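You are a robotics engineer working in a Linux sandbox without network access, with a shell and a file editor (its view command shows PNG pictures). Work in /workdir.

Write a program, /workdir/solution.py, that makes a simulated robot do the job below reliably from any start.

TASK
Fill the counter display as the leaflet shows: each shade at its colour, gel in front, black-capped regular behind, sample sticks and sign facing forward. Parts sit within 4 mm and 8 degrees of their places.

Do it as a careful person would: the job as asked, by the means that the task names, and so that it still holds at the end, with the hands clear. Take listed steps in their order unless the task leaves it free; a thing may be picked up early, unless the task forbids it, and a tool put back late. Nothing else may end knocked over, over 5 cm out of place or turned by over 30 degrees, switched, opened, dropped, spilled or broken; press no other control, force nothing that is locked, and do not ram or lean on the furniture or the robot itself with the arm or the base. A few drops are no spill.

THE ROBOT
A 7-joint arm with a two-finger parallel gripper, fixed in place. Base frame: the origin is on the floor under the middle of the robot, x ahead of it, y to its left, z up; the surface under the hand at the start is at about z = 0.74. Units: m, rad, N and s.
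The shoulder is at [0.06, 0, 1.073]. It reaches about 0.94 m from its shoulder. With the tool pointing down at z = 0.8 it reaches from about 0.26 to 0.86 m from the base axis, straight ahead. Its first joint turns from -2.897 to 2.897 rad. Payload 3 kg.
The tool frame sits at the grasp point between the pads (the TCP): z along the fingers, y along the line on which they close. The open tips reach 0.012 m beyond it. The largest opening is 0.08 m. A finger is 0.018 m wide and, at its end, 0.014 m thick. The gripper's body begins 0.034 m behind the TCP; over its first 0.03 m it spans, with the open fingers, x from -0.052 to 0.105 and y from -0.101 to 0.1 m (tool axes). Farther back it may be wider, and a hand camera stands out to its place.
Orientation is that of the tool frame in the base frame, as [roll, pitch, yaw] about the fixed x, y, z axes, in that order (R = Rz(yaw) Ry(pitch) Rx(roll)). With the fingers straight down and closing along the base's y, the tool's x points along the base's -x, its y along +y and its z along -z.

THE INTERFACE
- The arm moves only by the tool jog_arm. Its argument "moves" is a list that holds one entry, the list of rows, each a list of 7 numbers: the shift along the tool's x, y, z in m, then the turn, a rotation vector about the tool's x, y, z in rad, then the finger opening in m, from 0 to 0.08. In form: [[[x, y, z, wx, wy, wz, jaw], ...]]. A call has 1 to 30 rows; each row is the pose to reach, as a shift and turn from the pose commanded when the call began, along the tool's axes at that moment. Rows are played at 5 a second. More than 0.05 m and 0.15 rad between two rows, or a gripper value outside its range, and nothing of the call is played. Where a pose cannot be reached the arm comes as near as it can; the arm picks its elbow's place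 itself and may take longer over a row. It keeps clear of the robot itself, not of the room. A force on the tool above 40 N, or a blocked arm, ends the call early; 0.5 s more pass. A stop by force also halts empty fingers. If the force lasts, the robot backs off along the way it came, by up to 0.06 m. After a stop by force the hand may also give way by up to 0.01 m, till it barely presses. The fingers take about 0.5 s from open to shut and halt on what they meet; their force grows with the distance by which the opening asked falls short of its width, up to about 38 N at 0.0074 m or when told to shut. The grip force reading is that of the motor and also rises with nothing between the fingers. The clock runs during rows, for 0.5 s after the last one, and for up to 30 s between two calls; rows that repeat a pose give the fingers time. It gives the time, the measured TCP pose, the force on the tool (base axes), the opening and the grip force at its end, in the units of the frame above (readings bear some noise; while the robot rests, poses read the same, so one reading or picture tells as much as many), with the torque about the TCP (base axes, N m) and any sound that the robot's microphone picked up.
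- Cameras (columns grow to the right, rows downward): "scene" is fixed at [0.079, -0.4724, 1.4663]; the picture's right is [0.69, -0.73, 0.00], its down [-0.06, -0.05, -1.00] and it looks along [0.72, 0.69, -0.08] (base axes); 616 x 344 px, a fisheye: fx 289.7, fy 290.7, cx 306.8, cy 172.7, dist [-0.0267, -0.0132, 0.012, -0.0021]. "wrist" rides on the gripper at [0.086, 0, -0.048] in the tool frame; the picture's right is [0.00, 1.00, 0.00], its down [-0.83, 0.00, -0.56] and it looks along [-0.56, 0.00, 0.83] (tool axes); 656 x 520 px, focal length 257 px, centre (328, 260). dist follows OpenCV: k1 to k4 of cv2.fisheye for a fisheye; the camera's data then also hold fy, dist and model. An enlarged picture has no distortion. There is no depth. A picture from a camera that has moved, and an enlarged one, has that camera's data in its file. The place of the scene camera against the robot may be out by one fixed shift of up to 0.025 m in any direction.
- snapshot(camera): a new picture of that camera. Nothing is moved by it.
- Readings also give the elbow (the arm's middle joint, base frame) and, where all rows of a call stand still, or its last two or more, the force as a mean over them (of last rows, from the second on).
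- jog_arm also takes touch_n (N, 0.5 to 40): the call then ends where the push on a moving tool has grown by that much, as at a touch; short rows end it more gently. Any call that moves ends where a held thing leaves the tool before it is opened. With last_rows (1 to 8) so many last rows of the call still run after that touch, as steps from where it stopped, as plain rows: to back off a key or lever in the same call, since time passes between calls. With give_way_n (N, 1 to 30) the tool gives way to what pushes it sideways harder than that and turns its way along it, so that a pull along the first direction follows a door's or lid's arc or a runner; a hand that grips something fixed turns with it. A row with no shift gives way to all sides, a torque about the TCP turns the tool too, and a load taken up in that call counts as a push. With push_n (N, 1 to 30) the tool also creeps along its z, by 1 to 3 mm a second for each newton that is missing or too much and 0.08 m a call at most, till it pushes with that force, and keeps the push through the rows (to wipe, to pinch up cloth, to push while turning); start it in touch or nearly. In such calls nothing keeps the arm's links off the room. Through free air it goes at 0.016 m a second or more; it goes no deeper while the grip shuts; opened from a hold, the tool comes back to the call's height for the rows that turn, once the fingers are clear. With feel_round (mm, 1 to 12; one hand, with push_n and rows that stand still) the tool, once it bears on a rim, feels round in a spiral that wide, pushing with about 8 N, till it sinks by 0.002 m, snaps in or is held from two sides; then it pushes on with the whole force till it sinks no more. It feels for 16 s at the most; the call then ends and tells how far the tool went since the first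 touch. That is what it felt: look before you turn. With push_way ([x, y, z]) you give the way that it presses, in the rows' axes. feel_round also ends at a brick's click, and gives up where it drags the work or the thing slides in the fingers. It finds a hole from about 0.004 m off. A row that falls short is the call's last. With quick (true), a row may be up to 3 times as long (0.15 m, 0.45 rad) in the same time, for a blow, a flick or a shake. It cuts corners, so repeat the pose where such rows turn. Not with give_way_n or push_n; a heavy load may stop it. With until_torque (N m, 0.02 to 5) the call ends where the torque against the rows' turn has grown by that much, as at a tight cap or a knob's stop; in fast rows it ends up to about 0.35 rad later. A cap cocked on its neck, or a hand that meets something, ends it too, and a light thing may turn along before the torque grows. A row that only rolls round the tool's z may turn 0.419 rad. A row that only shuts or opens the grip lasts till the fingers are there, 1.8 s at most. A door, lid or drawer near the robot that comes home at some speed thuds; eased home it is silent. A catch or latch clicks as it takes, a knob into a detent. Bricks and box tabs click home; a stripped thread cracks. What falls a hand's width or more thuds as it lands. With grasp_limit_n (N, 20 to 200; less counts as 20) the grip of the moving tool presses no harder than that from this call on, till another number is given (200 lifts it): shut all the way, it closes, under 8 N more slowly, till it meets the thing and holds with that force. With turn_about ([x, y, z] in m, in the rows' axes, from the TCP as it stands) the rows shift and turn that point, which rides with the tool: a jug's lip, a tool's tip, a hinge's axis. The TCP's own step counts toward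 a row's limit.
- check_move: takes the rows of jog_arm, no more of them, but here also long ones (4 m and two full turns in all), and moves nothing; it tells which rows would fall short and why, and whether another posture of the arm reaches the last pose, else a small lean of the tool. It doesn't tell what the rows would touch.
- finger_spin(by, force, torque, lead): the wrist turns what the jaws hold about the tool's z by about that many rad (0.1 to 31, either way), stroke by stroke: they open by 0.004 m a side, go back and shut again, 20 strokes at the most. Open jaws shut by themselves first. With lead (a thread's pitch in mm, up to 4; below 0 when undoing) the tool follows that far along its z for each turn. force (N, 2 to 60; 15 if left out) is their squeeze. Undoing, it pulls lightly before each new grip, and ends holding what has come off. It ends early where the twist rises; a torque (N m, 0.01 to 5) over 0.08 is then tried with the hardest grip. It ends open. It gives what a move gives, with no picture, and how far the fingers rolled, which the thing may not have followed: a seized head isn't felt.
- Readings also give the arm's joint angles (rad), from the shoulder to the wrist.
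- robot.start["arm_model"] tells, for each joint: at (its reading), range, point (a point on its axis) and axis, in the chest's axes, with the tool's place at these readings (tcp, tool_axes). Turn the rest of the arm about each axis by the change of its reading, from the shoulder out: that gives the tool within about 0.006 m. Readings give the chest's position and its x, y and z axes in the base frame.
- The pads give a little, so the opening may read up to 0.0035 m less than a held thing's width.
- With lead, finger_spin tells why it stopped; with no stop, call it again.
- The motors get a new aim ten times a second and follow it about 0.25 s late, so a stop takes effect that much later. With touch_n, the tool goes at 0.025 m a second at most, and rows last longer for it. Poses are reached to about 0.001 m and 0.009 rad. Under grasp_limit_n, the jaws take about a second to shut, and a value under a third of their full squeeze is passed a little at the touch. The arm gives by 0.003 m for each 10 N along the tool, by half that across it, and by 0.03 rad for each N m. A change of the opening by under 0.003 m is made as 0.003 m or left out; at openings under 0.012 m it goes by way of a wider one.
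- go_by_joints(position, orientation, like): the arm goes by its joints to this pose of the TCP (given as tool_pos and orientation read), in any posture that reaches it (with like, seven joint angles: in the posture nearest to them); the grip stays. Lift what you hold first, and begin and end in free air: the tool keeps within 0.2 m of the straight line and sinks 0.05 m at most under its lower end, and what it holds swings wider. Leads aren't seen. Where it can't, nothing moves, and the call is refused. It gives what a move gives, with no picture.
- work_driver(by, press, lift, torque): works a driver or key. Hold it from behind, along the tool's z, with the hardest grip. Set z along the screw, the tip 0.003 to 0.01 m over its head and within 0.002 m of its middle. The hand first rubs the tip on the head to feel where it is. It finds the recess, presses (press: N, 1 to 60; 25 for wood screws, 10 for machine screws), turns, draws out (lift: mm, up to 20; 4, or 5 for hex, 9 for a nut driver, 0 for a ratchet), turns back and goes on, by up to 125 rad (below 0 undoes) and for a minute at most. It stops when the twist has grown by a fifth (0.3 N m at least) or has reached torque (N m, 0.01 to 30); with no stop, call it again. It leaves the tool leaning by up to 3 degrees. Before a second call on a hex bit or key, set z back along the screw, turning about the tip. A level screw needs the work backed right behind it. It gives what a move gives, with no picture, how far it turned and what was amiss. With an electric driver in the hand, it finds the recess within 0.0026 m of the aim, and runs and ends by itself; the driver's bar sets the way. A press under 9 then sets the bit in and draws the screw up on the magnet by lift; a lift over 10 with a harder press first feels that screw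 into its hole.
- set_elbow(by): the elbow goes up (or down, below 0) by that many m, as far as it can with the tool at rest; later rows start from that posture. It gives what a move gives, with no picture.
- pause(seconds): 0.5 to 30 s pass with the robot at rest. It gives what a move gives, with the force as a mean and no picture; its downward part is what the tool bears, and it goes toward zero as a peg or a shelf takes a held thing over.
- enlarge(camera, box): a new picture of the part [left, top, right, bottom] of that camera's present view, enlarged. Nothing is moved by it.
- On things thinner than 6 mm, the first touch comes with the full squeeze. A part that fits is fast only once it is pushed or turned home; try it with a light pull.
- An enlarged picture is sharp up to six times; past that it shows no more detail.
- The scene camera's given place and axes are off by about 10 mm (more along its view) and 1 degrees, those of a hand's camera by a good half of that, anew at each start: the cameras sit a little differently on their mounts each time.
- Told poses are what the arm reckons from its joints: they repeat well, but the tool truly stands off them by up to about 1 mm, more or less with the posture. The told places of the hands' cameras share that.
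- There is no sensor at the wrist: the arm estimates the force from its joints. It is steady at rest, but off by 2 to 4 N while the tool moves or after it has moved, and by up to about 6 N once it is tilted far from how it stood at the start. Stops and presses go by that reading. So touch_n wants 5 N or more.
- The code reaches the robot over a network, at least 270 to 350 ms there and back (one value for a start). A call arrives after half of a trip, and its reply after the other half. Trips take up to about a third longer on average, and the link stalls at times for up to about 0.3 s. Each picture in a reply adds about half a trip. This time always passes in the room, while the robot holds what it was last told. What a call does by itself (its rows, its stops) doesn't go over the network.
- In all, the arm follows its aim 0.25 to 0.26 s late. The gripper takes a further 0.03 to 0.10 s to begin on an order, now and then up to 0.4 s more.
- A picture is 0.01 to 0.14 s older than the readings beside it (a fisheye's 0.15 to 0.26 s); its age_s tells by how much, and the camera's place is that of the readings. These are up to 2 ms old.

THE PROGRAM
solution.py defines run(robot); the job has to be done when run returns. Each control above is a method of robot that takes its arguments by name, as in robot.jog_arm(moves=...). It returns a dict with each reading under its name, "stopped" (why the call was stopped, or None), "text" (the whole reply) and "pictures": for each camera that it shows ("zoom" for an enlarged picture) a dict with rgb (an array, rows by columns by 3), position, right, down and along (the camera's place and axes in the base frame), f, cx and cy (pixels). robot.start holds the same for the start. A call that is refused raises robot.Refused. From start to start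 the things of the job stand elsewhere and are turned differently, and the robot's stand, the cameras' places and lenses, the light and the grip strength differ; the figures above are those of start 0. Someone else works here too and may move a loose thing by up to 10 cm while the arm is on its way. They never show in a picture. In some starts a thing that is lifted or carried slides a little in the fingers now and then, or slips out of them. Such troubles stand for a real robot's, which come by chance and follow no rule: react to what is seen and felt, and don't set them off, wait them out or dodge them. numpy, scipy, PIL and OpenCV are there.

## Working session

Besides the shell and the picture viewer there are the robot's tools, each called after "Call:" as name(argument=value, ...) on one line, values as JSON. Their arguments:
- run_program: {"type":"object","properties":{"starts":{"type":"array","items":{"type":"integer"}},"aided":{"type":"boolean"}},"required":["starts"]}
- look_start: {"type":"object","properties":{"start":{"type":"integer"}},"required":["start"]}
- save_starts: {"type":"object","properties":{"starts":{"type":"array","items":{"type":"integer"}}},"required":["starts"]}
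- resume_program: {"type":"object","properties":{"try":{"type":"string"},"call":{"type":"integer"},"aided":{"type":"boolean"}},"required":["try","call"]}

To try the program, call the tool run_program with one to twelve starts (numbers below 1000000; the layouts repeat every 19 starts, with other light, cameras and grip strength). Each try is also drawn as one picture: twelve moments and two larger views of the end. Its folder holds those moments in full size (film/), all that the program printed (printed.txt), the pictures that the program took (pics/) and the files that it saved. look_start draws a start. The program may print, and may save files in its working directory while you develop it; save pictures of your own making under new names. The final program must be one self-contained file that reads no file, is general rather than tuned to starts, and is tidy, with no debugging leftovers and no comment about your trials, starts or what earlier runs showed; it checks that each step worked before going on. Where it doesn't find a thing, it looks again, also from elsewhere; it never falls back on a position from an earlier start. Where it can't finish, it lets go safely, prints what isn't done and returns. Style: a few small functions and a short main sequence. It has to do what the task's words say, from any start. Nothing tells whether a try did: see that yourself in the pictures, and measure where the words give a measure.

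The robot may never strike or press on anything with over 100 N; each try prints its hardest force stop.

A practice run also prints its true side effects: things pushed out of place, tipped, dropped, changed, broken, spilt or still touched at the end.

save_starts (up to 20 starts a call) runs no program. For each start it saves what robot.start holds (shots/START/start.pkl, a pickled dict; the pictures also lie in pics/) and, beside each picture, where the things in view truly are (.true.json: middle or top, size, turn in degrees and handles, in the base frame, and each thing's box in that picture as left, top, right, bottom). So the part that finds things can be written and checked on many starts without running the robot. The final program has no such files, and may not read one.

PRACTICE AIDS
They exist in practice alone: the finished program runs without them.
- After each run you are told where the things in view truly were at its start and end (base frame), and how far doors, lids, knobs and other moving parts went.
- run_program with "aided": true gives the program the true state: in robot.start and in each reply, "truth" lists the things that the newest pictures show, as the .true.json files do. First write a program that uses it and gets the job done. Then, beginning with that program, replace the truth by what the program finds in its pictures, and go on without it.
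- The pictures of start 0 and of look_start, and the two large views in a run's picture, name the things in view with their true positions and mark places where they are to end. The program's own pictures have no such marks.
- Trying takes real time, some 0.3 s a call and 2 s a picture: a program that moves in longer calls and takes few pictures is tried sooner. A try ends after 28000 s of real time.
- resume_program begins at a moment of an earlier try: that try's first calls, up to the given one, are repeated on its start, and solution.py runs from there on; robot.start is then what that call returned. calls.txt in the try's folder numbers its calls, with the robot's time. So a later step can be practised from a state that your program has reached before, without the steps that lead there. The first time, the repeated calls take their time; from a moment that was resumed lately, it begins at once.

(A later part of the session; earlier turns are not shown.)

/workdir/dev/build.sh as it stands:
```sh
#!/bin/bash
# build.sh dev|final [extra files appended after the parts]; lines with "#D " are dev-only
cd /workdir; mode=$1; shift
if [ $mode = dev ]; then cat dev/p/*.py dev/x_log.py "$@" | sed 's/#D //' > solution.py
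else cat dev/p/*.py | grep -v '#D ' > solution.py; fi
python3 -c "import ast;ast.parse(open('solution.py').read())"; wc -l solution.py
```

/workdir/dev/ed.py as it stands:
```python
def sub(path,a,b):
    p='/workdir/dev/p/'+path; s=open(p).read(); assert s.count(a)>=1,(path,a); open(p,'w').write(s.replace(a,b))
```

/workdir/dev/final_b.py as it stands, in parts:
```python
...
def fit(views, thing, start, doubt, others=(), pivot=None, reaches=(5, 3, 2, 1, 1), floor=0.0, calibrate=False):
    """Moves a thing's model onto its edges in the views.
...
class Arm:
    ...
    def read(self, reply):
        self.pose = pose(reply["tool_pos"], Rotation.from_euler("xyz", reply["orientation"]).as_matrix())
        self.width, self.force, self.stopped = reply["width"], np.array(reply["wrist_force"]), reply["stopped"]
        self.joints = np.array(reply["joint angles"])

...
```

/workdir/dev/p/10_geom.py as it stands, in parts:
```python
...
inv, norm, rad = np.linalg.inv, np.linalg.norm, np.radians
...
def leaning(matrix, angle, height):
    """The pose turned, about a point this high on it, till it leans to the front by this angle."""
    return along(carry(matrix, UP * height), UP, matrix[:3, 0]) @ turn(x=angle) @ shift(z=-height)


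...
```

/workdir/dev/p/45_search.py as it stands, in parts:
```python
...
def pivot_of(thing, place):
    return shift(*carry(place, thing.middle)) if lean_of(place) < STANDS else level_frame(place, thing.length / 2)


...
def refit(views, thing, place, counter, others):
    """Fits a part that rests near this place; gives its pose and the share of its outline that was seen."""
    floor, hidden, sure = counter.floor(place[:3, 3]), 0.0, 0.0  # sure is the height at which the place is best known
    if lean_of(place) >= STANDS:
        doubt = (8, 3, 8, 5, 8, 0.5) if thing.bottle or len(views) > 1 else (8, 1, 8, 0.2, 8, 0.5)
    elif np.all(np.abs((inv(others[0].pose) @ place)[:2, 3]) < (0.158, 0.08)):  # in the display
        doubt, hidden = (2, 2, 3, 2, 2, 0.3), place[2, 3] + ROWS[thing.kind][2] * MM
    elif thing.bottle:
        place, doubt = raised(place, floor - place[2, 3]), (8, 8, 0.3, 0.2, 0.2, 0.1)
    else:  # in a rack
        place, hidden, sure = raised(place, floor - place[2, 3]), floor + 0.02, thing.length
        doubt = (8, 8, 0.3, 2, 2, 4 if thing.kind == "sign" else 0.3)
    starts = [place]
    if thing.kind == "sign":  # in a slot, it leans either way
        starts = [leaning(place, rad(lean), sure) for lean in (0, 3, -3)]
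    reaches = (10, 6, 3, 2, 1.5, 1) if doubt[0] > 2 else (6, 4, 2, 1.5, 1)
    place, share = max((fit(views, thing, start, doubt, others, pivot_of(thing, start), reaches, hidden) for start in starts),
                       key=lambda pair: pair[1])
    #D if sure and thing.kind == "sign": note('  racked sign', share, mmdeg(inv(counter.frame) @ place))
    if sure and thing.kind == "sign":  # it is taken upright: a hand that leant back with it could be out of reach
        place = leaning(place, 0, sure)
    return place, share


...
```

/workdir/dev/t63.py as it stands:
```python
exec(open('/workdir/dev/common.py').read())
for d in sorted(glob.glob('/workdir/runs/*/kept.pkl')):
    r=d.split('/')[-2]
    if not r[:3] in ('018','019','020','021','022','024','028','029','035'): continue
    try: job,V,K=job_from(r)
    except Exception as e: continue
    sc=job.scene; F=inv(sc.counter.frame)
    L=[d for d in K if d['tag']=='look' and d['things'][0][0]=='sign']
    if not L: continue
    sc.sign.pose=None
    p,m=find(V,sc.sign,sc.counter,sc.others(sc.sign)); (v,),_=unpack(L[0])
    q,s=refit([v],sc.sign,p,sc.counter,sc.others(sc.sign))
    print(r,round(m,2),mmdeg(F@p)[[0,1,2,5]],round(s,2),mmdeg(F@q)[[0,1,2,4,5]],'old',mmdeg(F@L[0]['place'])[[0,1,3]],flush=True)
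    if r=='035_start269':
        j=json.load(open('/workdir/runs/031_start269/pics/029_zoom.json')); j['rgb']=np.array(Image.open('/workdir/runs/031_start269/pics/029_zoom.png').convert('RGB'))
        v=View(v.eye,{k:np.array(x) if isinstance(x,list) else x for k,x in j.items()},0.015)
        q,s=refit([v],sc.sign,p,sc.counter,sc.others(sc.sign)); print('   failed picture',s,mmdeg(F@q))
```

View /workdir/dev/m.png

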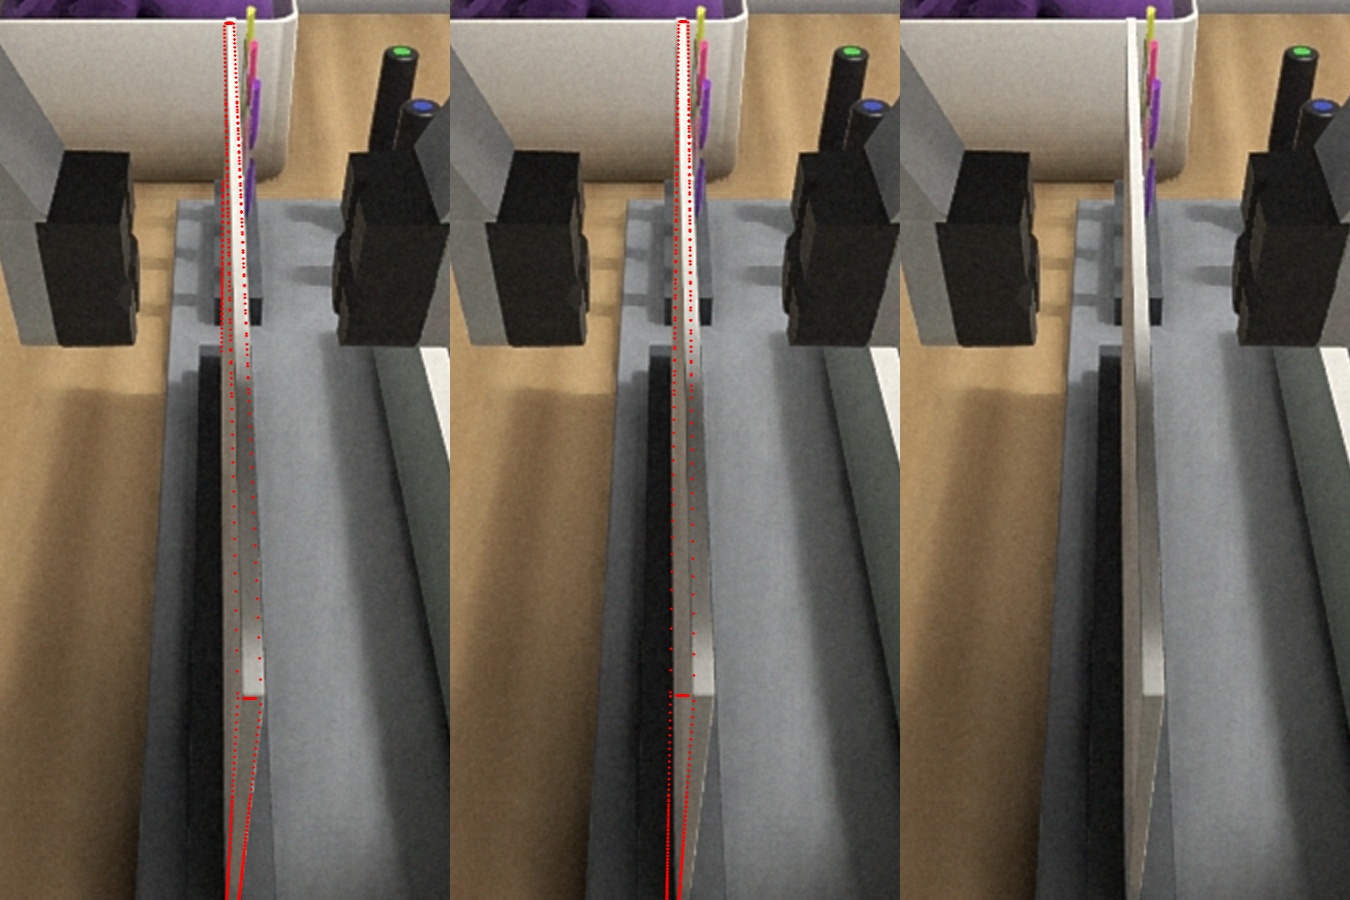

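```bash
cd /workdir/dev; cat > /tmp/e.py <<'E'
exec(open('/workdir/dev/ed.py').read())
sub('45_search.py','''    starts = [place]
    if thing.kind == "sign":  # in a slot, it leans either way
        starts = [leaning(place, rad(lean), sure) for lean in (0, 3, -3)]
    reaches = (10, 6, 3, 2, 1.5, 1) if doubt[0] > 2 else (6, 4, 2, 1.5, 1)
    place, share = max((fit(views, thing, start, doubt, others, pivot_of(thing, start), reaches, hidden) for start in starts),
                       key=lambda pair: pair[1])
''','''    starts, searches = [place], [(10, 6, 3, 2, 1.5, 1) if doubt[0] > 2 else (6, 4, 2, 1.5, 1)]
    if thing.kind == "sign":  # in a slot it leans either way, and seen edge on it has several edges close together
        starts, searches = [leaning(place, rad(lean), sure) for lean in (0, 3, -3)], searches + [(3, 2, 1)]
    place, share = max((fit(views, thing, start, doubt, others, pivot_of(thing, start), reaches, hidden)
                        for start, reaches in itertools.product(starts, searches)), key=lambda pair: pair[1])
''')
E
python /tmp/e.py; timeout 570 python t63.py | cut -c1-110; grep -n "^def refit" -A24 p/45_search.py
```

```text
018_start52 0.62 [ -0.45 152.46   8.59  -0.24] 0.85 [ -0.37 152.17   8.66   0.03  -0.04] old [ -0.06 152.57   
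018_start66 0.71 [ -0.2  152.75   8.02   0.07] 0.98 [ -0.32 151.83   8.15   0.06   0.08] old [ -0.02 152.28   
019_start52 0.64 [ -0.18 152.49   8.48  -0.05] 0.8 [  0.41 152.44   8.63   0.03  -0.04] old [  1.01 152.92   0
020_start100 0.71 [ -0.07 152.76   8.14   0.02] 0.89 [ -0.51 152.25   8.4    0.02  -0.02] old [  0.08 152.38  
020_start102 0.73 [ -0.11 152.66   7.75   0.06] 0.96 [  0.51 151.83   7.88   0.08   0.09] old [  1.37 152.35  
020_start106 0.7 [ -0.08 151.92   8.39  -0.03] 0.88 [ -0.05 152.21   8.37  -0.07  -0.02] old [  0.91 152.48   
021_start103 0.72 [  0.11 152.56   7.89   0.01] 0.85 [  0.84 152.91   8.11  -0.02  -0.02] old [  3.27 152.05  
021_start107 0.66 [  0.12 152.72   8.38   0.12] 0.99 [ -0.23 152.46   8.65   0.02  -0.02] old [ -1.11 152.43  
021_start109 0.72 [  0.09 152.7    8.12   0.07] 0.85 [  0.32 152.87   8.34   0.    -0.01] old [  2.07 150.56  
022_start201 0.67 [ -0.13 152.06   8.31  -0.03] 0.82 [  0.09 152.     8.34  -0.03  -0.04] old [  0.54 152.32  
022_start204 0.72 [ -0.11 153.08   7.99  -0.01] 0.95 [  0.22 152.7    8.49   0.03  -0.08] old [  1.4  152.26  
022_start206 0.71 [  0.04 153.15   7.84   0.12] 0.97 [  0.68 153.06   8.4    0.02   0.  ] old [  1.61 152.77  
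022_start210 0.75 [  0.13 152.74   7.76   0.11] 0.95 [  0.76 152.95   8.25  -0.03  -0.01] old [  1.66 152.54  
024_start240 0.64 [ -0.16 152.78   8.33  -0.08] 0.86 [ -0.09 152.6    8.68   0.01   0.02] old [ -0.4  152.56  
028_start211 0.69 [ -0.11 152.37   8.33   0.02] 0.97 [  0.29 152.96   8.54  -0.02   0.03] old [ -0.07 152.73  
028_start223 0.75 [  0.13 152.93   8.11   0.01] 0.89 [  0.23 153.41   8.57  -0.12  -0.02] old [  1.9  153.02  
029_start211 0.7 [ -0.08 152.57   8.12   0.02] 0.97 [  0.19 152.36   8.51   0.02   0.05] old [  0.03 152.24   
029_start223 0.72 [ -0.05 153.01   8.34  -0.09] 0.93 [  0.5  153.07   8.73  -0.09  -0.06] old [  2.48 152.62  
035_start242 0.74 [ -0.03 152.26   7.87  -0.03] 0.98 [  0.74 152.41   7.94  -0.03  -0.06] old [ -0.7  152.26  
035_start248 0.73 [  0.13 152.85   7.73   0.07] 0.95 [  0.31 152.68   8.18   0.02  -0.07] old [  0.6  152.53  
035_start269 0.72 [ -0.1  152.59   8.16   0.04] 0.83 [ -0.24 152.68   8.28   0.01   0.02] old [  0.2  152.54  
   failed picture 0.8621621621621621 [ -0.43 152.74   8.39   0.11   0.01   0.04]
035_start282 0.71 [ -0.21 152.83   8.19  -0.03] 0.87 [  0.54 152.16   8.39   0.06   0.03] old [  1.2  150.43  
181:def refit(views, thing, place, counter, others):
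182-    """Fits a part that rests near this place; gives its pose and the share of its outline that was seen."""
183-    floor, hidden, sure = counter.floor(place[:3, 3]), 0.0, 0.0  # sure is the height at which the place is best known
184-    if lean_of(place) >= STANDS:
185-        doubt = (8, 3, 8, 5, 8, 0.5) if thing.bottle or len(views) > 1 else (8, 1, 8, 0.2, 8, 0.5)
186-    elif np.all(np.abs((inv(others[0].pose) @ place)[:2, 3]) < (0.158, 0.08)):  # in the display
187-        doubt, hidden = (2, 2, 3, 2, 2, 0.3), place[2, 3] + ROWS[thing.kind][2] * MM
188-    elif thing.bottle:
189-        place, doubt = raised(place, floor - place[2, 3]), (8, 8, 0.3, 0.2, 0.2, 0.1)
190-    else:  # in a rack
191-        place, hidden, sure = raised(place, floor - place[2, 3]), floor + 0.02, thing.length
192-        doubt = (8, 8, 0.3, 2, 2, 4 if thing.kind == "sign" else 0.3)
193-    starts, searches = [place], [(10, 6, 3, 2, 1.5, 1) if doubt[0] > 2 else (6, 4, 2, 1.5, 1)]
194-    if thing.kind == "sign":  # in a slot it leans either way, and seen edge on it has several edges close together
195-        starts, searches = [leaning(place, rad(lean), sure) for lean in (0, 3, -3)], searches + [(3, 2, 1)]
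196-    place, share = max((fit(views, thing, start, doubt, others, pivot_of(thing, start), reaches, hidden)
197-                        for start, reaches in itertools.product(starts, searches)), key=lambda pair: pair[1])
198-    #D if sure and thing.kind == "sign": note('  racked sign', share, mmdeg(inv(counter.frame) @ place))
199-    if sure and thing.kind == "sign":  # it is taken upright: a hand that leant back with it could be out of reach
200-        place = leaning(place, 0, sure)
201-    return place, share
202-
203-
204-def find(views, thing, counter, others):
205-    """The pose of a part that stands, lies or leans anywhere on the counter, and how well it matches."""
```

```bash
cd /workdir/dev; ./build.sh final; cp ../solution.py final_c.py; cd ..; diff dev/final_b.py solution.py; awk 'length>130' solution.py | wc -l
```

```text
1442 solution.py
64a65,69
> def leaning(matrix, angle, height):
>     """The pose turned, about a point this high on it, till it leans to the front by this angle."""
>     return along(carry(matrix, UP * height), UP, matrix[:3, 0]) @ turn(x=angle) @ shift(z=-height)
> 
> 
614c619
<     floor, hidden = counter.floor(place[:3, 3]), 0.0
---
>     floor, hidden, sure = counter.floor(place[:3, 3]), 0.0, 0.0  # sure is the height at which the place is best known
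622c627
<         place, hidden = raised(place, floor - place[2, 3]), floor + 0.02
---
>         place, hidden, sure = raised(place, floor - place[2, 3]), floor + 0.02, thing.length
624,629c629,636
<     starts = [place]
<     if thing.kind == "sign":  # in a slot, it leans either way
<         starts = [along(place[:3, 3], UP, place[:3, 0]) @ turn(x=rad(lean)) for lean in (0, 3, -3)]
<     reaches = (10, 6, 3, 2, 1.5, 1) if doubt[0] > 2 else (6, 4, 2, 1.5, 1)
<     return max((fit(views, thing, start, doubt, others, pivot_of(thing, start), reaches, hidden) for start in starts),
<                key=lambda pair: pair[1])
---
>     starts, searches = [place], [(10, 6, 3, 2, 1.5, 1) if doubt[0] > 2 else (6, 4, 2, 1.5, 1)]
>     if thing.kind == "sign":  # in a slot it leans either way, and seen edge on it has several edges close together
>         starts, searches = [leaning(place, rad(lean), sure) for lean in (0, 3, -3)], searches + [(3, 2, 1)]
>     place, share = max((fit(views, thing, start, doubt, others, pivot_of(thing, start), reaches, hidden)
>                         for start, reaches in itertools.product(starts, searches)), key=lambda pair: pair[1])
>     if sure and thing.kind == "sign":  # it is taken upright: a hand that leant back with it could be out of reach
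>         place = leaning(place, 0, sure)
>     return place, share
1099,1100c1106,1113
<     def take(self, part, grasp):
<         """Picks a part up; tells whether it was still near enough for this grasp."""
---
>     def ways(self, part, grasp, goal):
>         """The poses on the way to a grasp, and those from there to the goal."""
>         take, leave = part.pose @ grasp.tool, goal @ grasp.hold
>         return (self.way(self.arm.aim, raised(take, HOVER)) + [take],
>                 self.way(take, raised(leave, 0.03), part, inv(grasp.hold)) + [leave])
> 
>     def take(self, part, grasp, goal):
>         """Picks a part up; tells whether, seen from close by, it still suited this grasp."""
1105c1118
<         if not self.last_look(part):
---
>         if not (self.last_look(part) and arm.reaches(*itertools.chain(*self.ways(part, grasp, goal)))):
1355,1357c1368,1369
<             take, leave = part.pose @ grasp.tool, goal @ grasp.hold
<             there = hand.way(arm.aim, raised(take, HOVER)) + [take]
<             if arm.reaches(*there, *hand.way(take, raised(leave, 0.03), part, inv(grasp.hold)), leave):
---
>             there, onward = hand.ways(part, grasp, goal)
>             if arm.reaches(*there, *onward):
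1359c1371
<             shunned.append(leave if arm.reaches(*there) else take)
---
>             shunned.append((onward if arm.reaches(*there) else there)[-1])
1368c1380
<                 if self.hand.take(part, plan[0]):
---
>                 if self.hand.take(part, *plan):
0
```

Call:
run_program(starts=[285,286,287,288,292,293,295,296,299,300,301,303])

```text
start 285: the program ran to its end; ended at 871 s after 394 calls; force stops 0; side effects: none; picture: runs/036_start285/film.png
truly, at the start (base frame, m): stepped counter display middle [0.541, 0.413, 0.774], turned -45.0 degrees; pink gel tester middle [0.54, 0.128, 0.779], turned 71.0 degrees; pink regular tester middle [0.442, 0.605, 0.79], turned -45.0 degrees; pink sample stick middle [0.803, 0.353, 0.798], turned -45.0 degrees; orange gel tester middle [0.624, 0.144, 0.779], turned 80.0 degrees; orange regular tester middle [0.281, 0.678, 0.756], turned -133.0 degrees; orange sample stick middle [0.48, 0.675, 0.798], turned -45.0 degrees; yellow gel tester middle [0.318, 0.392, 0.779], turned -21.0 degrees; yellow regular tester middle [0.721, 0.101, 0.782], turned -115.0 degrees; yellow sample stick middle [0.833, 0.322, 0.798], turned -45.0 degrees; green gel tester middle [0.385, 0.672, 0.787], turned -132.0 degrees; green regular tester middle [0.776, 0.27, 0.79], turned -62.0 degrees; green sample stick middle [0.511, 0.645, 0.798], turned -45.0 degrees; blue gel tester middle [0.396, 0.559, 0.787], turned -62.0 degrees; blue regular tester middle [0.722, 0.326, 0.79], turned -131.0 degrees; blue sample stick middle [0.45, 0.706, 0.798], turned -45.0 degrees
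truly, at the end (base frame, m): stepped counter display middle [0.541, 0.413, 0.774], turned -45.0 degrees; pink gel tester middle [0.424, 0.451, 0.797], turned 40.0 degrees; pink regular tester middle [0.458, 0.485, 0.818], turned 15.0 degrees; pink sample stick middle [0.486, 0.514, 0.834], turned -45.0 degrees; orange gel tester middle [0.456, 0.42, 0.797], turned 5.0 degrees; orange regular tester middle [0.489, 0.454, 0.818], turned -111.0 degrees; orange sample stick middle [0.518, 0.483, 0.834], turned -45.0 degrees; yellow gel tester middle [0.487, 0.389, 0.797], turned -126.0 degrees; yellow regular tester middle [0.521, 0.423, 0.818], turned -175.0 degrees; yellow sample stick middle [0.549, 0.452, 0.834], turned -45.0 degrees; green gel tester middle [0.517, 0.358, 0.797], turned 168.0 degrees; green regular tester middle [0.551, 0.392, 0.818], turned 12.0 degrees; green sample stick middle [0.581, 0.421, 0.834], turned -45.0 degrees; blue gel tester middle [0.549, 0.327, 0.797], turned 43.0 degrees; blue regular tester middle [0.583, 0.361, 0.818], turned 169.0 degrees; blue sample stick middle [0.612, 0.39, 0.834], turned -45.0 degrees
The display is filled.

start 286: the program ran to its end; ended at 1008 s after 449 calls; force stops 1, the hardest at 40 N; side effects: none; picture: runs/036_start286/film.png
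truly, at the start (base frame, m): stepped counter display middle [0.611, 0.343, 0.774], turned -45.0 degrees; pink gel tester middle [0.665, 0.119, 0.779], turned 77.0 degrees; pink regular tester middle [0.513, 0.534, 0.79], turned -45.0 degrees; pink sample stick middle [0.873, 0.282, 0.798], turned -45.0 degrees; orange gel tester middle [0.769, 0.116, 0.787], turned 130.0 degrees; orange regular tester middle [0.422, 0.532, 0.79], turned -11.0 degrees; orange sample stick middle [0.551, 0.605, 0.798], turned -45.0 degrees; yellow gel tester middle [0.353, 0.318, 0.779], turned -139.0 degrees; yellow regular tester middle [0.718, -0.008, 0.782], turned 66.0 degrees; yellow sample stick middle [0.904, 0.252, 0.798], turned -45.0 degrees; green gel tester middle [0.468, 0.578, 0.787], turned -79.0 degrees; green regular tester middle [0.864, 0.189, 0.79], turned 121.0 degrees; green sample stick middle [0.581, 0.574, 0.798], turned -45.0 degrees; blue gel tester middle [0.429, 0.432, 0.787], turned -151.0 degrees; blue regular tester middle [0.803, 0.244, 0.79], turned -28.0 degrees; blue sample stick middle [0.52, 0.635, 0.798], turned -45.0 degrees
truly, at the end (base frame, m): stepped counter display middle [0.611, 0.343, 0.774], turned -45.0 degrees; pink gel tester middle [0.494, 0.38, 0.797], turned 138.0 degrees; pink regular tester middle [0.528, 0.415, 0.818], turned 15.0 degrees; pink sample stick middle [0.558, 0.444, 0.834], turned -45.0 degrees; orange gel tester middle [0.526, 0.35, 0.797], turned 25.0 degrees; orange regular tester middle [0.56, 0.383, 0.818], turned -147.0 degrees; orange sample stick middle [0.589, 0.413, 0.834], turned -45.0 degrees; yellow gel tester middle [0.557, 0.319, 0.797], turned 110.0 degrees; yellow regular tester middle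 [0.59, 0.353, 0.818], turned 35.0 degrees; yellow sample stick middle [0.619, 0.381, 0.834], turned -45.0 degrees; green gel tester middle [0.588, 0.287, 0.797], turned -19.0 degrees; green regular tester middle [0.622, 0.321, 0.818], turned -163.0 degrees; green sample stick middle [0.651, 0.351, 0.834], turned -45.0 degrees; blue gel tester middle [0.619, 0.256, 0.797], turned -76.0 degrees; blue regular tester middle [0.653, 0.29, 0.818], turned -43.0 degrees; blue sample stick middle [0.682, 0.319, 0.834], turned -45.0 degrees
pink gel: the arm was stopped (stopped in row 7: the held thing left the tool; the commanded pose is now the measured one)
The display is filled.

start 287: the program ran to its end; ended at 862 s after 387 calls; force stops 0; side effects: none; picture: runs/036_start287/film.png
truly, at the start (base frame, m): stepped counter display middle [0.541, 0.413, 0.774], turned -45.0 degrees; pink gel tester middle [0.636, 0.209, 0.787], turned -151.0 degrees; pink regular tester middle [0.442, 0.605, 0.79], turned -45.0 degrees; pink sample stick middle [0.803, 0.353, 0.798], turned -45.0 degrees; orange gel tester middle [0.795, 0.169, 0.779], turned -135.0 degrees; orange regular tester middle [0.351, 0.603, 0.79], turned -11.0 degrees; orange sample stick middle [0.48, 0.675, 0.798], turned -45.0 degrees; yellow gel tester middle [0.334, 0.429, 0.779], turned 165.0 degrees; yellow regular tester middle [0.722, 0.108, 0.782], turned -11.0 degrees; yellow sample stick middle [0.833, 0.322, 0.798], turned -45.0 degrees; green gel tester middle [0.336, 0.71, 0.761], turned -131.0 degrees; green regular tester middle [0.831, 0.207, 0.782], turned -30.0 degrees; green sample stick middle [0.511, 0.645, 0.798], turned -45.0 degrees; blue gel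 tester middle [0.396, 0.559, 0.787], turned -62.0 degrees; blue regular tester middle [0.732, 0.315, 0.79], turned -28.0 degrees; blue sample stick middle [0.45, 0.706, 0.798], turned -45.0 degrees
truly, at the end (base frame, m): stepped counter display middle [0.541, 0.413, 0.774], turned -45.0 degrees; pink gel tester middle [0.424, 0.453, 0.797], turned -76.0 degrees; pink regular tester middle [0.458, 0.486, 0.818], turned 14.0 degrees; pink sample stick middle [0.486, 0.515, 0.834], turned -45.0 degrees; orange gel tester middle [0.455, 0.421, 0.797], turned 150.0 degrees; orange regular tester middle [0.488, 0.455, 0.818], turned -56.0 degrees; orange sample stick middle [0.517, 0.484, 0.834], turned -45.0 degrees; yellow gel tester middle [0.486, 0.391, 0.797], turned 71.0 degrees; yellow regular tester middle [0.52, 0.424, 0.818], turned -12.0 degrees; yellow sample stick middle [0.549, 0.453, 0.834], turned -45.0 degrees; green gel tester middle [0.517, 0.359, 0.797], turned 177.0 degrees; green regular tester middle [0.551, 0.393, 0.818], turned -15.0 degrees; green sample stick middle [0.58, 0.421, 0.834], turned -45.0 degrees; blue gel tester middle [0.548, 0.328, 0.797], turned 28.0 degrees; blue regular tester middle [0.582, 0.362, 0.818], turned -58.0 degrees; blue sample stick middle [0.61, 0.39, 0.834], turned -45.0 degrees
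The display is filled.

start 288: the program ran to its end; ended at 966 s after 445 calls; force stops 1, the hardest at 40 N; side effects: none; picture: runs/036_start288/film.png
truly, at the start (base frame, m): stepped counter display middle [0.541, 0.413, 0.774], turned -45.0 degrees; pink gel tester middle [0.608, 0.136, 0.779], turned -62.0 degrees; pink regular tester middle [0.442, 0.605, 0.79], turned -45.0 degrees; pink sample stick middle [0.803, 0.353, 0.798], turned -45.0 degrees; orange gel tester middle [0.729, 0.11, 0.779], turned 3.0 degrees; orange regular tester middle [0.296, 0.682, 0.754], turned 9.0 degrees; orange sample stick middle [0.48, 0.675, 0.798], turned -45.0 degrees; yellow gel tester middle [0.305, 0.403, 0.779], turned -94.0 degrees; yellow regular tester middle [0.67, 0.081, 0.782], turned -96.0 degrees; yellow sample stick middle [0.833, 0.322, 0.798], turned -45.0 degrees; green gel tester middle [0.418, 0.667, 0.787], turned 84.0 degrees; green regular tester middle [0.776, 0.27, 0.79], turned -62.0 degrees; green sample stick middle [0.511, 0.645, 0.798], turned -45.0 degrees; blue gel tester middle [0.396, 0.559, 0.787], turned -62.0 degrees; blue regular tester middle [0.732, 0.315, 0.79], turned -28.0 degrees; blue sample stick middle [0.45, 0.706, 0.798], turned -45.0 degrees
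truly, at the end (base frame, m): stepped counter display middle [0.541, 0.413, 0.774], turned -45.0 degrees; pink gel tester middle [0.424, 0.452, 0.797], turned -92.0 degrees; pink regular tester middle [0.458, 0.485, 0.818], turned 14.0 degrees; pink sample stick middle [0.487, 0.514, 0.834], turned -45.0 degrees; orange gel tester middle [0.456, 0.421, 0.797], turned -72.0 degrees; orange regular tester middle [0.489, 0.455, 0.818], turned 6.0 degrees; orange sample stick middle [0.518, 0.483, 0.834], turned -45.0 degrees; yellow gel tester middle [0.487, 0.39, 0.797], turned -169.0 degrees; yellow regular tester middle [0.521, 0.423, 0.818], turned -156.0 degrees; yellow sample stick middle [0.549, 0.452, 0.834], turned -45.0 degrees; green gel tester middle [0.518, 0.359, 0.797], turned 23.0 degrees; green regular tester middle [0.552, 0.393, 0.818], turned 12.0 degrees; green sample stick middle [0.58, 0.421, 0.834], turned -45.0 degrees; blue gel tester middle [0.548, 0.328, 0.797], turned 14.0 degrees; blue regular tester middle [0.582, 0.362, 0.818], turned -43.0 degrees; blue sample stick middle [0.611, 0.39, 0.834], turned -45.0 degrees
The display is filled.

start 292: the program ran to its end; ended at 969 s after 428 calls; force stops 0; side effects: none; picture: runs/036_start292/film.png
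truly, at the start (base frame, m): stepped counter display middle [0.541, 0.413, 0.774], turned -45.0 degrees; pink gel tester middle [0.686, 0.269, 0.787], turned -45.0 degrees; pink regular tester middle [0.442, 0.605, 0.79], turned -45.0 degrees; pink sample stick middle [0.803, 0.353, 0.798], turned -45.0 degrees; orange gel tester middle [0.673, 0.061, 0.755], turned 37.0 degrees; orange regular tester middle [0.333, 0.53, 0.79], turned 17.0 degrees; orange sample stick middle [0.48, 0.675, 0.798], turned -45.0 degrees; yellow gel tester middle [0.292, 0.402, 0.779], turned -101.0 degrees; yellow regular tester middle [0.737, 0.1, 0.782], turned 21.0 degrees; yellow sample stick middle [0.833, 0.322, 0.798], turned -45.0 degrees; green gel tester middle [0.397, 0.649, 0.787], turned -79.0 degrees; green regular tester middle [0.776, 0.27, 0.79], turned -62.0 degrees; green sample stick middle [0.511, 0.645, 0.798], turned -45.0 degrees; blue gel tester middle [0.396, 0.559, 0.787], turned -62.0 degrees; blue regular tester middle [0.732, 0.315, 0.79], turned -28.0 degrees; blue sample stick middle [0.45, 0.706, 0.798], turned -45.0 degrees
truly, at the end (base frame, m): stepped counter display middle [0.541, 0.413, 0.774], turned -45.0 degrees; pink gel tester middle [0.424, 0.452, 0.797], turned -104.0 degrees; pink regular tester middle [0.458, 0.486, 0.818], turned 14.0 degrees; pink sample stick middle [0.487, 0.515, 0.834], turned -45.0 degrees; orange gel tester middle [0.454, 0.421, 0.797], turned 33.0 degrees; orange regular tester middle [0.488, 0.454, 0.818], turned -57.0 degrees; orange sample stick middle [0.518, 0.484, 0.834], turned -45.0 degrees; yellow gel tester middle [0.485, 0.39, 0.797], turned 153.0 degrees; yellow regular tester middle [0.52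, 0.424, 0.818], turned -54.0 degrees; yellow sample stick middle [0.549, 0.453, 0.834], turned -45.0 degrees; green gel tester middle [0.516, 0.359, 0.797], turned -154.0 degrees; green regular tester middle [0.551, 0.392, 0.818], turned 12.0 degrees; green sample stick middle [0.58, 0.422, 0.834], turned -45.0 degrees; blue gel tester middle [0.548, 0.327, 0.797], turned 14.0 degrees; blue regular tester middle [0.581, 0.361, 0.818], turned -44.0 degrees; blue sample stick middle [0.611, 0.391, 0.834], turned -45.0 degrees
Not done: sign

start 293: the program ran to its end; ended at 949 s after 425 calls; force stops 0; side effects: none; picture: runs/036_start293/film.png
truly, at the start (base frame, m): stepped counter display middle [0.541, 0.413, 0.774], turned -45.0 degrees; pink gel tester middle [0.686, 0.269, 0.787], turned -45.0 degrees; pink regular tester middle [0.442, 0.605, 0.79], turned -45.0 degrees; pink sample stick middle [0.803, 0.353, 0.798], turned -45.0 degrees; orange gel tester middle [0.759, 0.133, 0.779], turned 27.0 degrees; orange regular tester middle [0.351, 0.603, 0.79], turned -11.0 degrees; orange sample stick middle [0.48, 0.675, 0.798], turned -45.0 degrees; yellow gel tester middle [0.38, 0.537, 0.787], turned -162.0 degrees; yellow regular tester middle [0.703, 0.087, 0.782], turned 142.0 degrees; yellow sample stick middle [0.833, 0.322, 0.798], turned -45.0 degrees; green gel tester middle [0.397, 0.649, 0.787], turned -79.0 degrees; green regular tester middle [0.841, 0.178, 0.754], turned 61.0 degrees; green sample stick middle [0.511, 0.645, 0.798], turned -45.0 degrees; blue gel tester middle [0.324, 0.412, 0.779], turned 110.0 degrees; blue regular tester middle [0.766, 0.289, 0.79], turned 88.0 degrees; blue sample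 stick middle [0.45, 0.706, 0.798], turned -45.0 degrees
truly, at the end (base frame, m): stepped counter display middle [0.541, 0.413, 0.774], turned -45.0 degrees; pink gel tester middle [0.424, 0.451, 0.797], turned -120.0 degrees; pink regular tester middle [0.458, 0.486, 0.818], turned 14.0 degrees; pink sample stick middle [0.487, 0.515, 0.834], turned -45.0 degrees; orange gel tester middle [0.455, 0.42, 0.797], turned 102.0 degrees; orange regular tester middle [0.489, 0.454, 0.818], turned -85.0 degrees; orange sample stick middle [0.518, 0.484, 0.834], turned -45.0 degrees; yellow gel tester middle [0.486, 0.39, 0.797], turned -102.0 degrees; yellow regular tester middle [0.52, 0.423, 0.818], turned -144.0 degrees; yellow sample stick middle [0.549, 0.453, 0.834], turned -45.0 degrees; green gel tester middle [0.518, 0.358, 0.797], turned -79.0 degrees; green regular tester middle [0.551, 0.393, 0.818], turned 87.0 degrees; green sample stick middle [0.58, 0.421, 0.834], turned -45.0 degrees; blue gel tester middle [0.549, 0.327, 0.797], turned 35.0 degrees; blue regular tester middle [0.582, 0.361, 0.818], turned 59.0 degrees; blue sample stick middle [0.611, 0.39, 0.834], turned -45.0 degrees
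The display is filled.

start 295: the program ran to its end; ended at 855 s after 386 calls; force stops 0; side effects: none; picture: runs/036_start295/film.png
truly, at the start (base frame, m): stepped counter display middle [0.541, 0.413, 0.774], turned -45.0 degrees; pink gel tester middle [0.588, 0.179, 0.779], turned -3.0 degrees; pink regular tester middle [0.442, 0.605, 0.79], turned -45.0 degrees; pink sample stick middle [0.803, 0.353, 0.798], turned -45.0 degrees; orange gel tester middle [0.587, 0.089, 0.779], turned -112.0 degrees; orange regular tester middle [0.331, 0.496, 0.79], turned -104.0 degrees; orange sample stick middle [0.48, 0.675, 0.798], turned -45.0 degrees; yellow gel tester middle [0.302, 0.411, 0.779], turned 97.0 degrees; yellow regular tester middle [0.802, 0.144, 0.782], turned -156.0 degrees; yellow sample stick middle [0.833, 0.322, 0.798], turned -45.0 degrees; green gel tester middle [0.397, 0.649, 0.787], turned -79.0 degrees; green regular tester middle [0.799, 0.262, 0.79], turned -166.0 degrees; green sample stick middle [0.511, 0.645, 0.798], turned -45.0 degrees; blue gel tester middle [0.396, 0.559, 0.787], turned -62.0 degrees; blue regular tester middle [0.732, 0.315, 0.79], turned -28.0 degrees; blue sample stick middle [0.45, 0.706, 0.798], turned -45.0 degrees
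truly, at the end (base frame, m): stepped counter display middle [0.541, 0.413, 0.774], turned -45.0 degrees; pink gel tester middle [0.423, 0.452, 0.797], turned -78.0 degrees; pink regular tester middle [0.457, 0.486, 0.818], turned 14.0 degrees; pink sample stick middle [0.487, 0.515, 0.834], turned -45.0 degrees; orange gel tester middle [0.454, 0.421, 0.797], turned 173.0 degrees; orange regular tester middle [0.488, 0.455, 0.818], turned -179.0 degrees; orange sample stick middle [0.518, 0.484, 0.834], turned -45.0 degrees; yellow gel tester middle [0.485, 0.39, 0.797], turned 22.0 degrees; yellow regular tester middle [0.519, 0.423, 0.818], turned 129.0 degrees; yellow sample stick middle [0.549, 0.453, 0.834], turned -45.0 degrees; green gel tester middle [0.517, 0.358, 0.797], turned -139.0 degrees; green regular tester middle [0.55, 0.392, 0.818], turned -91.0 degrees; green sample stick middle [0.579, 0.421, 0.834], turned -45.0 degrees; blue gel tester middle [0.547, 0.327, 0.797], turned 43.0 degrees; blue regular tester middle [0.581, 0.361, 0.818], turned -58.0 degrees; blue sample stick middle [0.611, 0.391, 0.834], turned -45.0 degrees
The display is filled.

start 296: the program ran to its end; ended at 772 s after 358 calls; force stops 1, the hardest at 40 N; side effects: none; picture: runs/036_start296/film.png
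truly, at the start (base frame, m): stepped counter display middle [0.611, 0.343, 0.774], turned -45.0 degrees; pink gel tester middle [0.716, 0.169, 0.787], turned 144.0 degrees; pink regular tester middle [0.513, 0.534, 0.79], turned -45.0 degrees; pink sample stick middle [0.873, 0.282, 0.798], turned -45.0 degrees; orange gel tester middle [0.801, 0.153, 0.787], turned -79.0 degrees; orange regular tester middle [0.422, 0.532, 0.79], turned -11.0 degrees; orange sample stick middle [0.551, 0.605, 0.798], turned -45.0 degrees; yellow gel tester middle [0.377, 0.308, 0.779], turned -142.0 degrees; yellow regular tester middle [0.781, 0.028, 0.782], turned -104.0 degrees; yellow sample stick middle [0.904, 0.252, 0.798], turned -45.0 degrees; green gel tester middle [0.468, 0.578, 0.787], turned -79.0 degrees; green regular tester middle [0.907, 0.14, 0.782], turned 11.0 degrees; green sample stick middle [0.581, 0.574, 0.798], turned -45.0 degrees; blue gel tester middle [0.467, 0.488, 0.787], turned -62.0 degrees; blue regular tester middle [0.803, 0.244, 0.79], turned -28.0 degrees; blue sample stick middle [0.52, 0.635, 0.798], turned -45.0 degrees
truly, at the end (base frame, m): stepped counter display middle [0.611, 0.343, 0.774], turned -45.0 degrees; pink gel tester middle [0.495, 0.38, 0.797], turned 69.0 degrees; pink regular tester middle [0.529, 0.415, 0.818], turned 13.0 degrees; pink sample stick middle [0.557, 0.444, 0.834], turned -45.0 degrees; orange gel tester middle [0.526, 0.35, 0.797], turned -49.0 degrees; orange regular tester middle [0.56, 0.383, 0.818], turned -86.0 degrees; orange sample stick middle [0.588, 0.413, 0.834], turned -45.0 degrees; yellow gel tester middle [0.557, 0.318, 0.797], turned 114.0 degrees; yellow regular tester middle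 [0.59, 0.352, 0.818], turned -178.0 degrees; yellow sample stick middle [0.617, 0.379, 0.834], turned -45.0 degrees; green gel tester middle [0.588, 0.287, 0.797], turned -154.0 degrees; green regular tester middle [0.622, 0.321, 0.818], turned 41.0 degrees; green sample stick middle [0.651, 0.351, 0.834], turned -45.0 degrees; blue gel tester middle [0.619, 0.256, 0.797], turned 42.0 degrees; blue regular tester middle [0.653, 0.29, 0.818], turned -43.0 degrees; blue sample stick middle [0.682, 0.32, 0.834], turned -45.0 degrees
The display is filled.

start 299: the program ran to its end; ended at 1071 s after 499 calls; force stops 0; side effects: none; picture: runs/036_start299/film.png
truly, at the start (base frame, m): stepped counter display middle [0.24, 0.624, 0.774], turned 0.0 degrees; pink gel tester middle [0.433, 0.532, 0.787], turned -81.0 degrees; pink regular tester middle [0.035, 0.69, 0.79], turned 0.0 degrees; orange gel tester middle [0.608, 0.56, 0.779], turned 131.0 degrees; orange regular tester middle [-0.028, 0.625, 0.79], turned 34.0 degrees; yellow gel tester middle [0.029, 0.529, 0.787], turned -159.0 degrees; yellow regular tester middle [0.558, 0.481, 0.782], turned 30.0 degrees; green gel tester middle [-0.043, 0.692, 0.787], turned -148.0 degrees; green regular tester middle [0.604, 0.688, 0.756], turned -89.0 degrees; blue gel tester middle [0.079, 0.452, 0.755], turned 5.0 degrees; blue regular tester middle [0.445, 0.69, 0.79], turned 17.0 degrees; purple gel tester middle [0.031, 0.59, 0.787], turned -18.0 degrees; purple regular tester middle [0.477, 0.445, 0.782], turned 44.0 degrees; green header sign middle [0.24, 0.777, 0.818], turned 0.0 degrees
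truly, at the end (base frame, m): stepped counter display middle [0.24, 0.624, 0.774], turned 0.0 degrees; pink gel tester middle [0.129, 0.569, 0.797], turned -141.0 degrees; pink regular tester middle [0.129, 0.617, 0.818], turned 60.0 degrees; pink sample stick middle [0.129, 0.658, 0.834], turned 0.0 degrees; orange gel tester middle [0.173, 0.568, 0.797], turned 146.0 degrees; orange regular tester middle [0.173, 0.617, 0.818], turned -41.0 degrees; orange sample stick middle [0.173, 0.658, 0.834], turned 0.0 degrees; yellow gel tester middle [0.217, 0.569, 0.797], turned -85.0 degrees; yellow regular tester middle [0.217, 0.617, 0.818], turned -14.0 degrees; yellow sample stick middle [0.217, 0.655, 0.834], turned 0.0 degrees; green gel tester middle [0.261, 0.569, 0.797], turned 138.0 degrees; green regular tester middle [0.261, 0.617, 0.818], turned 23.0 degrees; green sample stick middle [0.261, 0.658, 0.834], turned 0.0 degrees; blue gel tester middle [0.305, 0.568, 0.797], turned 48.0 degrees; blue regular tester middle [0.305, 0.617, 0.818], turned 62.0 degrees; blue sample stick middle [0.305, 0.658, 0.834], turned 0.0 degrees
green regular: the hand met something on its way to the green regular
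The display is filled.

start 300: the program ran to its end; ended at 923 s after 401 calls; force stops 0; side effects: none; picture: runs/036_start300/film.png
truly, at the start (base frame, m): stepped counter display middle [0.625, -0.14, 0.774], turned -90.0 degrees; pink gel tester middle [0.413, -0.331, 0.779], turned 111.0 degrees; pink regular tester middle [0.69, 0.065, 0.79], turned -90.0 degrees; pink sample stick middle [0.767, -0.368, 0.798], turned -90.0 degrees; orange gel tester middle [0.638, -0.485, 0.779], turned -174.0 degrees; orange regular tester middle [0.625, 0.128, 0.79], turned -56.0 degrees; orange sample stick middle [0.767, 0.088, 0.798], turned -90.0 degrees; yellow gel tester middle [0.56, 0.065, 0.787], turned -124.0 degrees; yellow sample stick middle [0.767, -0.411, 0.798], turned -90.0 degrees; green gel tester middle [0.69, 0.128, 0.787], turned -124.0 degrees; green regular tester middle [0.69, -0.408, 0.79], turned -107.0 degrees; green sample stick middle [0.767, 0.045, 0.798], turned -90.0 degrees; blue gel tester middle [0.625, 0.065, 0.787], turned -107.0 degrees; blue regular tester middle [0.69, -0.345, 0.79], turned -73.0 degrees; blue sample stick middle [0.767, 0.131, 0.798], turned -90.0 degrees; purple gel tester middle [0.56, 0.128, 0.787], turned -73.0 degrees
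truly, at the end (base frame, m): stepped counter display middle [0.625, -0.14, 0.774], turned -90.0 degrees; pink gel tester middle [0.569, -0.03, 0.797], turned 35.0 degrees; pink regular tester middle [0.617, -0.03, 0.818], turned -32.0 degrees; pink sample stick middle [0.658, -0.03, 0.834], turned -90.0 degrees; orange gel tester middle [0.57, -0.074, 0.797], turned -100.0 degrees; orange regular tester middle [0.618, -0.074, 0.818], turned -116.0 degrees; orange sample stick middle [0.658, -0.073, 0.834], turned -90.0 degrees; yellow gel tester middle [0.569, -0.118, 0.797], turned -64.0 degrees; yellow regular tester middle [0.617, -0.118, 0.818], turned 72.0 degrees; yellow sample stick middle [0.658, -0.118, 0.834], turned -90.0 degrees; green gel tester middle [0.57, -0.163, 0.797], turned -154.0 degrees; green regular tester middle [0.618, -0.162, 0.818], turned 178.0 degrees; green sample stick middle [0.658, -0.162, 0.834], turned -90.0 degrees; blue gel tester middle [0.57, -0.205, 0.797], turned -2.0 degrees; blue regular tester middle [0.617, -0.205, 0.818], turned -103.0 degrees; blue sample stick middle [0.658, -0.206, 0.834], turned -90.0 degrees
The display is filled.

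start 301: the program ran to its end; ended at 896 s after 411 calls; force stops 0; side effects: none; picture: runs/036_start301/film.png
truly, at the start (base frame, m): stepped counter display middle [0.24, 0.624, 0.774], turned 0.0 degrees; pink gel tester middle [0.46, 0.406, 0.779], turned -12.0 degrees; pink regular tester middle [0.035, 0.69, 0.79], turned 0.0 degrees; pink sample stick middle [0.468, 0.767, 0.798], turned 0.0 degrees; orange gel tester middle [0.499, 0.532, 0.787], turned -3.0 degrees; orange regular tester middle [-0.052, 0.608, 0.79], turned 94.0 degrees; orange sample stick middle [0.012, 0.767, 0.798], turned 0.0 degrees; yellow gel tester middle [0.047, 0.588, 0.787], turned -154.0 degrees; yellow regular tester middle [0.535, 0.408, 0.782], turned -98.0 degrees; yellow sample stick middle [0.511, 0.767, 0.798], turned 0.0 degrees; green gel tester middle [-0.028, 0.69, 0.787], turned -34.0 degrees; green regular tester middle [0.508, 0.69, 0.79], turned -17.0 degrees; green sample stick middle [0.055, 0.767, 0.798], turned 0.0 degrees; blue gel tester middle [-0.023, 0.539, 0.787], turned 28.0 degrees; blue regular tester middle [0.445, 0.69, 0.79], turned 17.0 degrees; blue sample stick middle [-0.031, 0.767, 0.798], turned 0.0 degrees
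truly, at the end (base frame, m): stepped counter display middle [0.24, 0.625, 0.774], turned 0.0 degrees; pink gel tester middle [0.131, 0.57, 0.797], turned -87.0 degrees; pink regular tester middle [0.13, 0.618, 0.818], turned 59.0 degrees; pink sample stick middle [0.131, 0.658, 0.834], turned 0.0 degrees; orange gel tester middle [0.175, 0.57, 0.797], turned -78.0 degrees; orange regular tester middle [0.174, 0.618, 0.818], turned 19.0 degrees; orange sample stick middle [0.174, 0.658, 0.834], turned 0.0 degrees; yellow gel tester middle [0.219, 0.57, 0.797], turned -79.0 degrees; yellow regular tester middle [0.219, 0.618, 0.818], turned -98.0 degrees; yellow sample stick middle [0.219, 0.654, 0.834], turned 0.0 degrees; green gel tester middle [0.263, 0.57, 0.797], turned 26.0 degrees; green regular tester middle [0.263, 0.618, 0.818], turned -48.0 degrees; green sample stick middle [0.263, 0.654, 0.834], turned 0.0 degrees; blue gel tester middle [0.306, 0.57, 0.797], turned -47.0 degrees; blue regular tester middle [0.306, 0.618, 0.818], turned 2.0 degrees; blue sample stick middle [0.306, 0.658, 0.834], turned 0.0 degrees
The display is filled.

start 303: the program ran to its end; ended at 1113 s after 497 calls; force stops 1, the hardest at 40 N; side effects: none; picture: runs/036_start303/film.png
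truly, at the start (base frame, m): stepped counter display middle [0.541, 0.413, 0.774], turned -45.0 degrees; pink gel tester middle [0.568, 0.176, 0.779], turned -26.0 degrees; pink regular tester middle [0.442, 0.605, 0.79], turned -45.0 degrees; pink sample stick middle [0.803, 0.353, 0.798], turned -45.0 degrees; orange gel tester middle [0.744, 0.068, 0.779], turned -79.0 degrees; orange regular tester middle [0.32, 0.543, 0.79], turned -29.0 degrees; orange sample stick middle [0.48, 0.675, 0.798], turned -45.0 degrees; yellow gel tester middle [0.441, 0.254, 0.779], turned 35.0 degrees; yellow regular tester middle [0.621, 0.098, 0.756], turned 135.0 degrees; yellow sample stick middle [0.833, 0.322, 0.798], turned -45.0 degrees; green gel tester middle [0.396, 0.675, 0.787], turned 172.0 degrees; green regular tester middle [0.849, 0.188, 0.754], turned 4.0 degrees; green sample stick middle [0.511, 0.645, 0.798], turned -45.0 degrees; blue gel tester middle [0.396, 0.559, 0.787], turned -62.0 degrees; blue regular tester middle [0.732, 0.315, 0.79], turned -28.0 degrees; blue sample stick middle [0.45, 0.706, 0.798], turned -45.0 degrees
truly, at the end (base frame, m): stepped counter display middle [0.541, 0.413, 0.774], turned -45.0 degrees; pink gel tester middle [0.424, 0.453, 0.797], turned -101.0 degrees; pink regular tester middle [0.458, 0.487, 0.818], turned 15.0 degrees; pink sample stick middle [0.486, 0.515, 0.834], turned -45.0 degrees; orange gel tester middle [0.455, 0.422, 0.797], turned -109.0 degrees; orange regular tester middle [0.489, 0.456, 0.818], turned -105.0 degrees; orange sample stick middle [0.517, 0.484, 0.834], turned -45.0 degrees; yellow gel tester middle [0.486, 0.39, 0.797], turned -41.0 degrees; yellow regular tester middle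 [0.52, 0.424, 0.818], turned -92.0 degrees; yellow sample stick middle [0.549, 0.453, 0.834], turned -45.0 degrees; green gel tester middle [0.517, 0.36, 0.797], turned -129.0 degrees; green regular tester middle [0.551, 0.393, 0.818], turned -11.0 degrees; green sample stick middle [0.579, 0.422, 0.834], turned -45.0 degrees; blue gel tester middle [0.548, 0.328, 0.797], turned 13.0 degrees; blue regular tester middle [0.581, 0.362, 0.818], turned -44.0 degrees; blue sample stick middle [0.61, 0.39, 0.834], turned -45.0 degrees
green regular: the arm was stopped (it fell short)
The display is filled.
```

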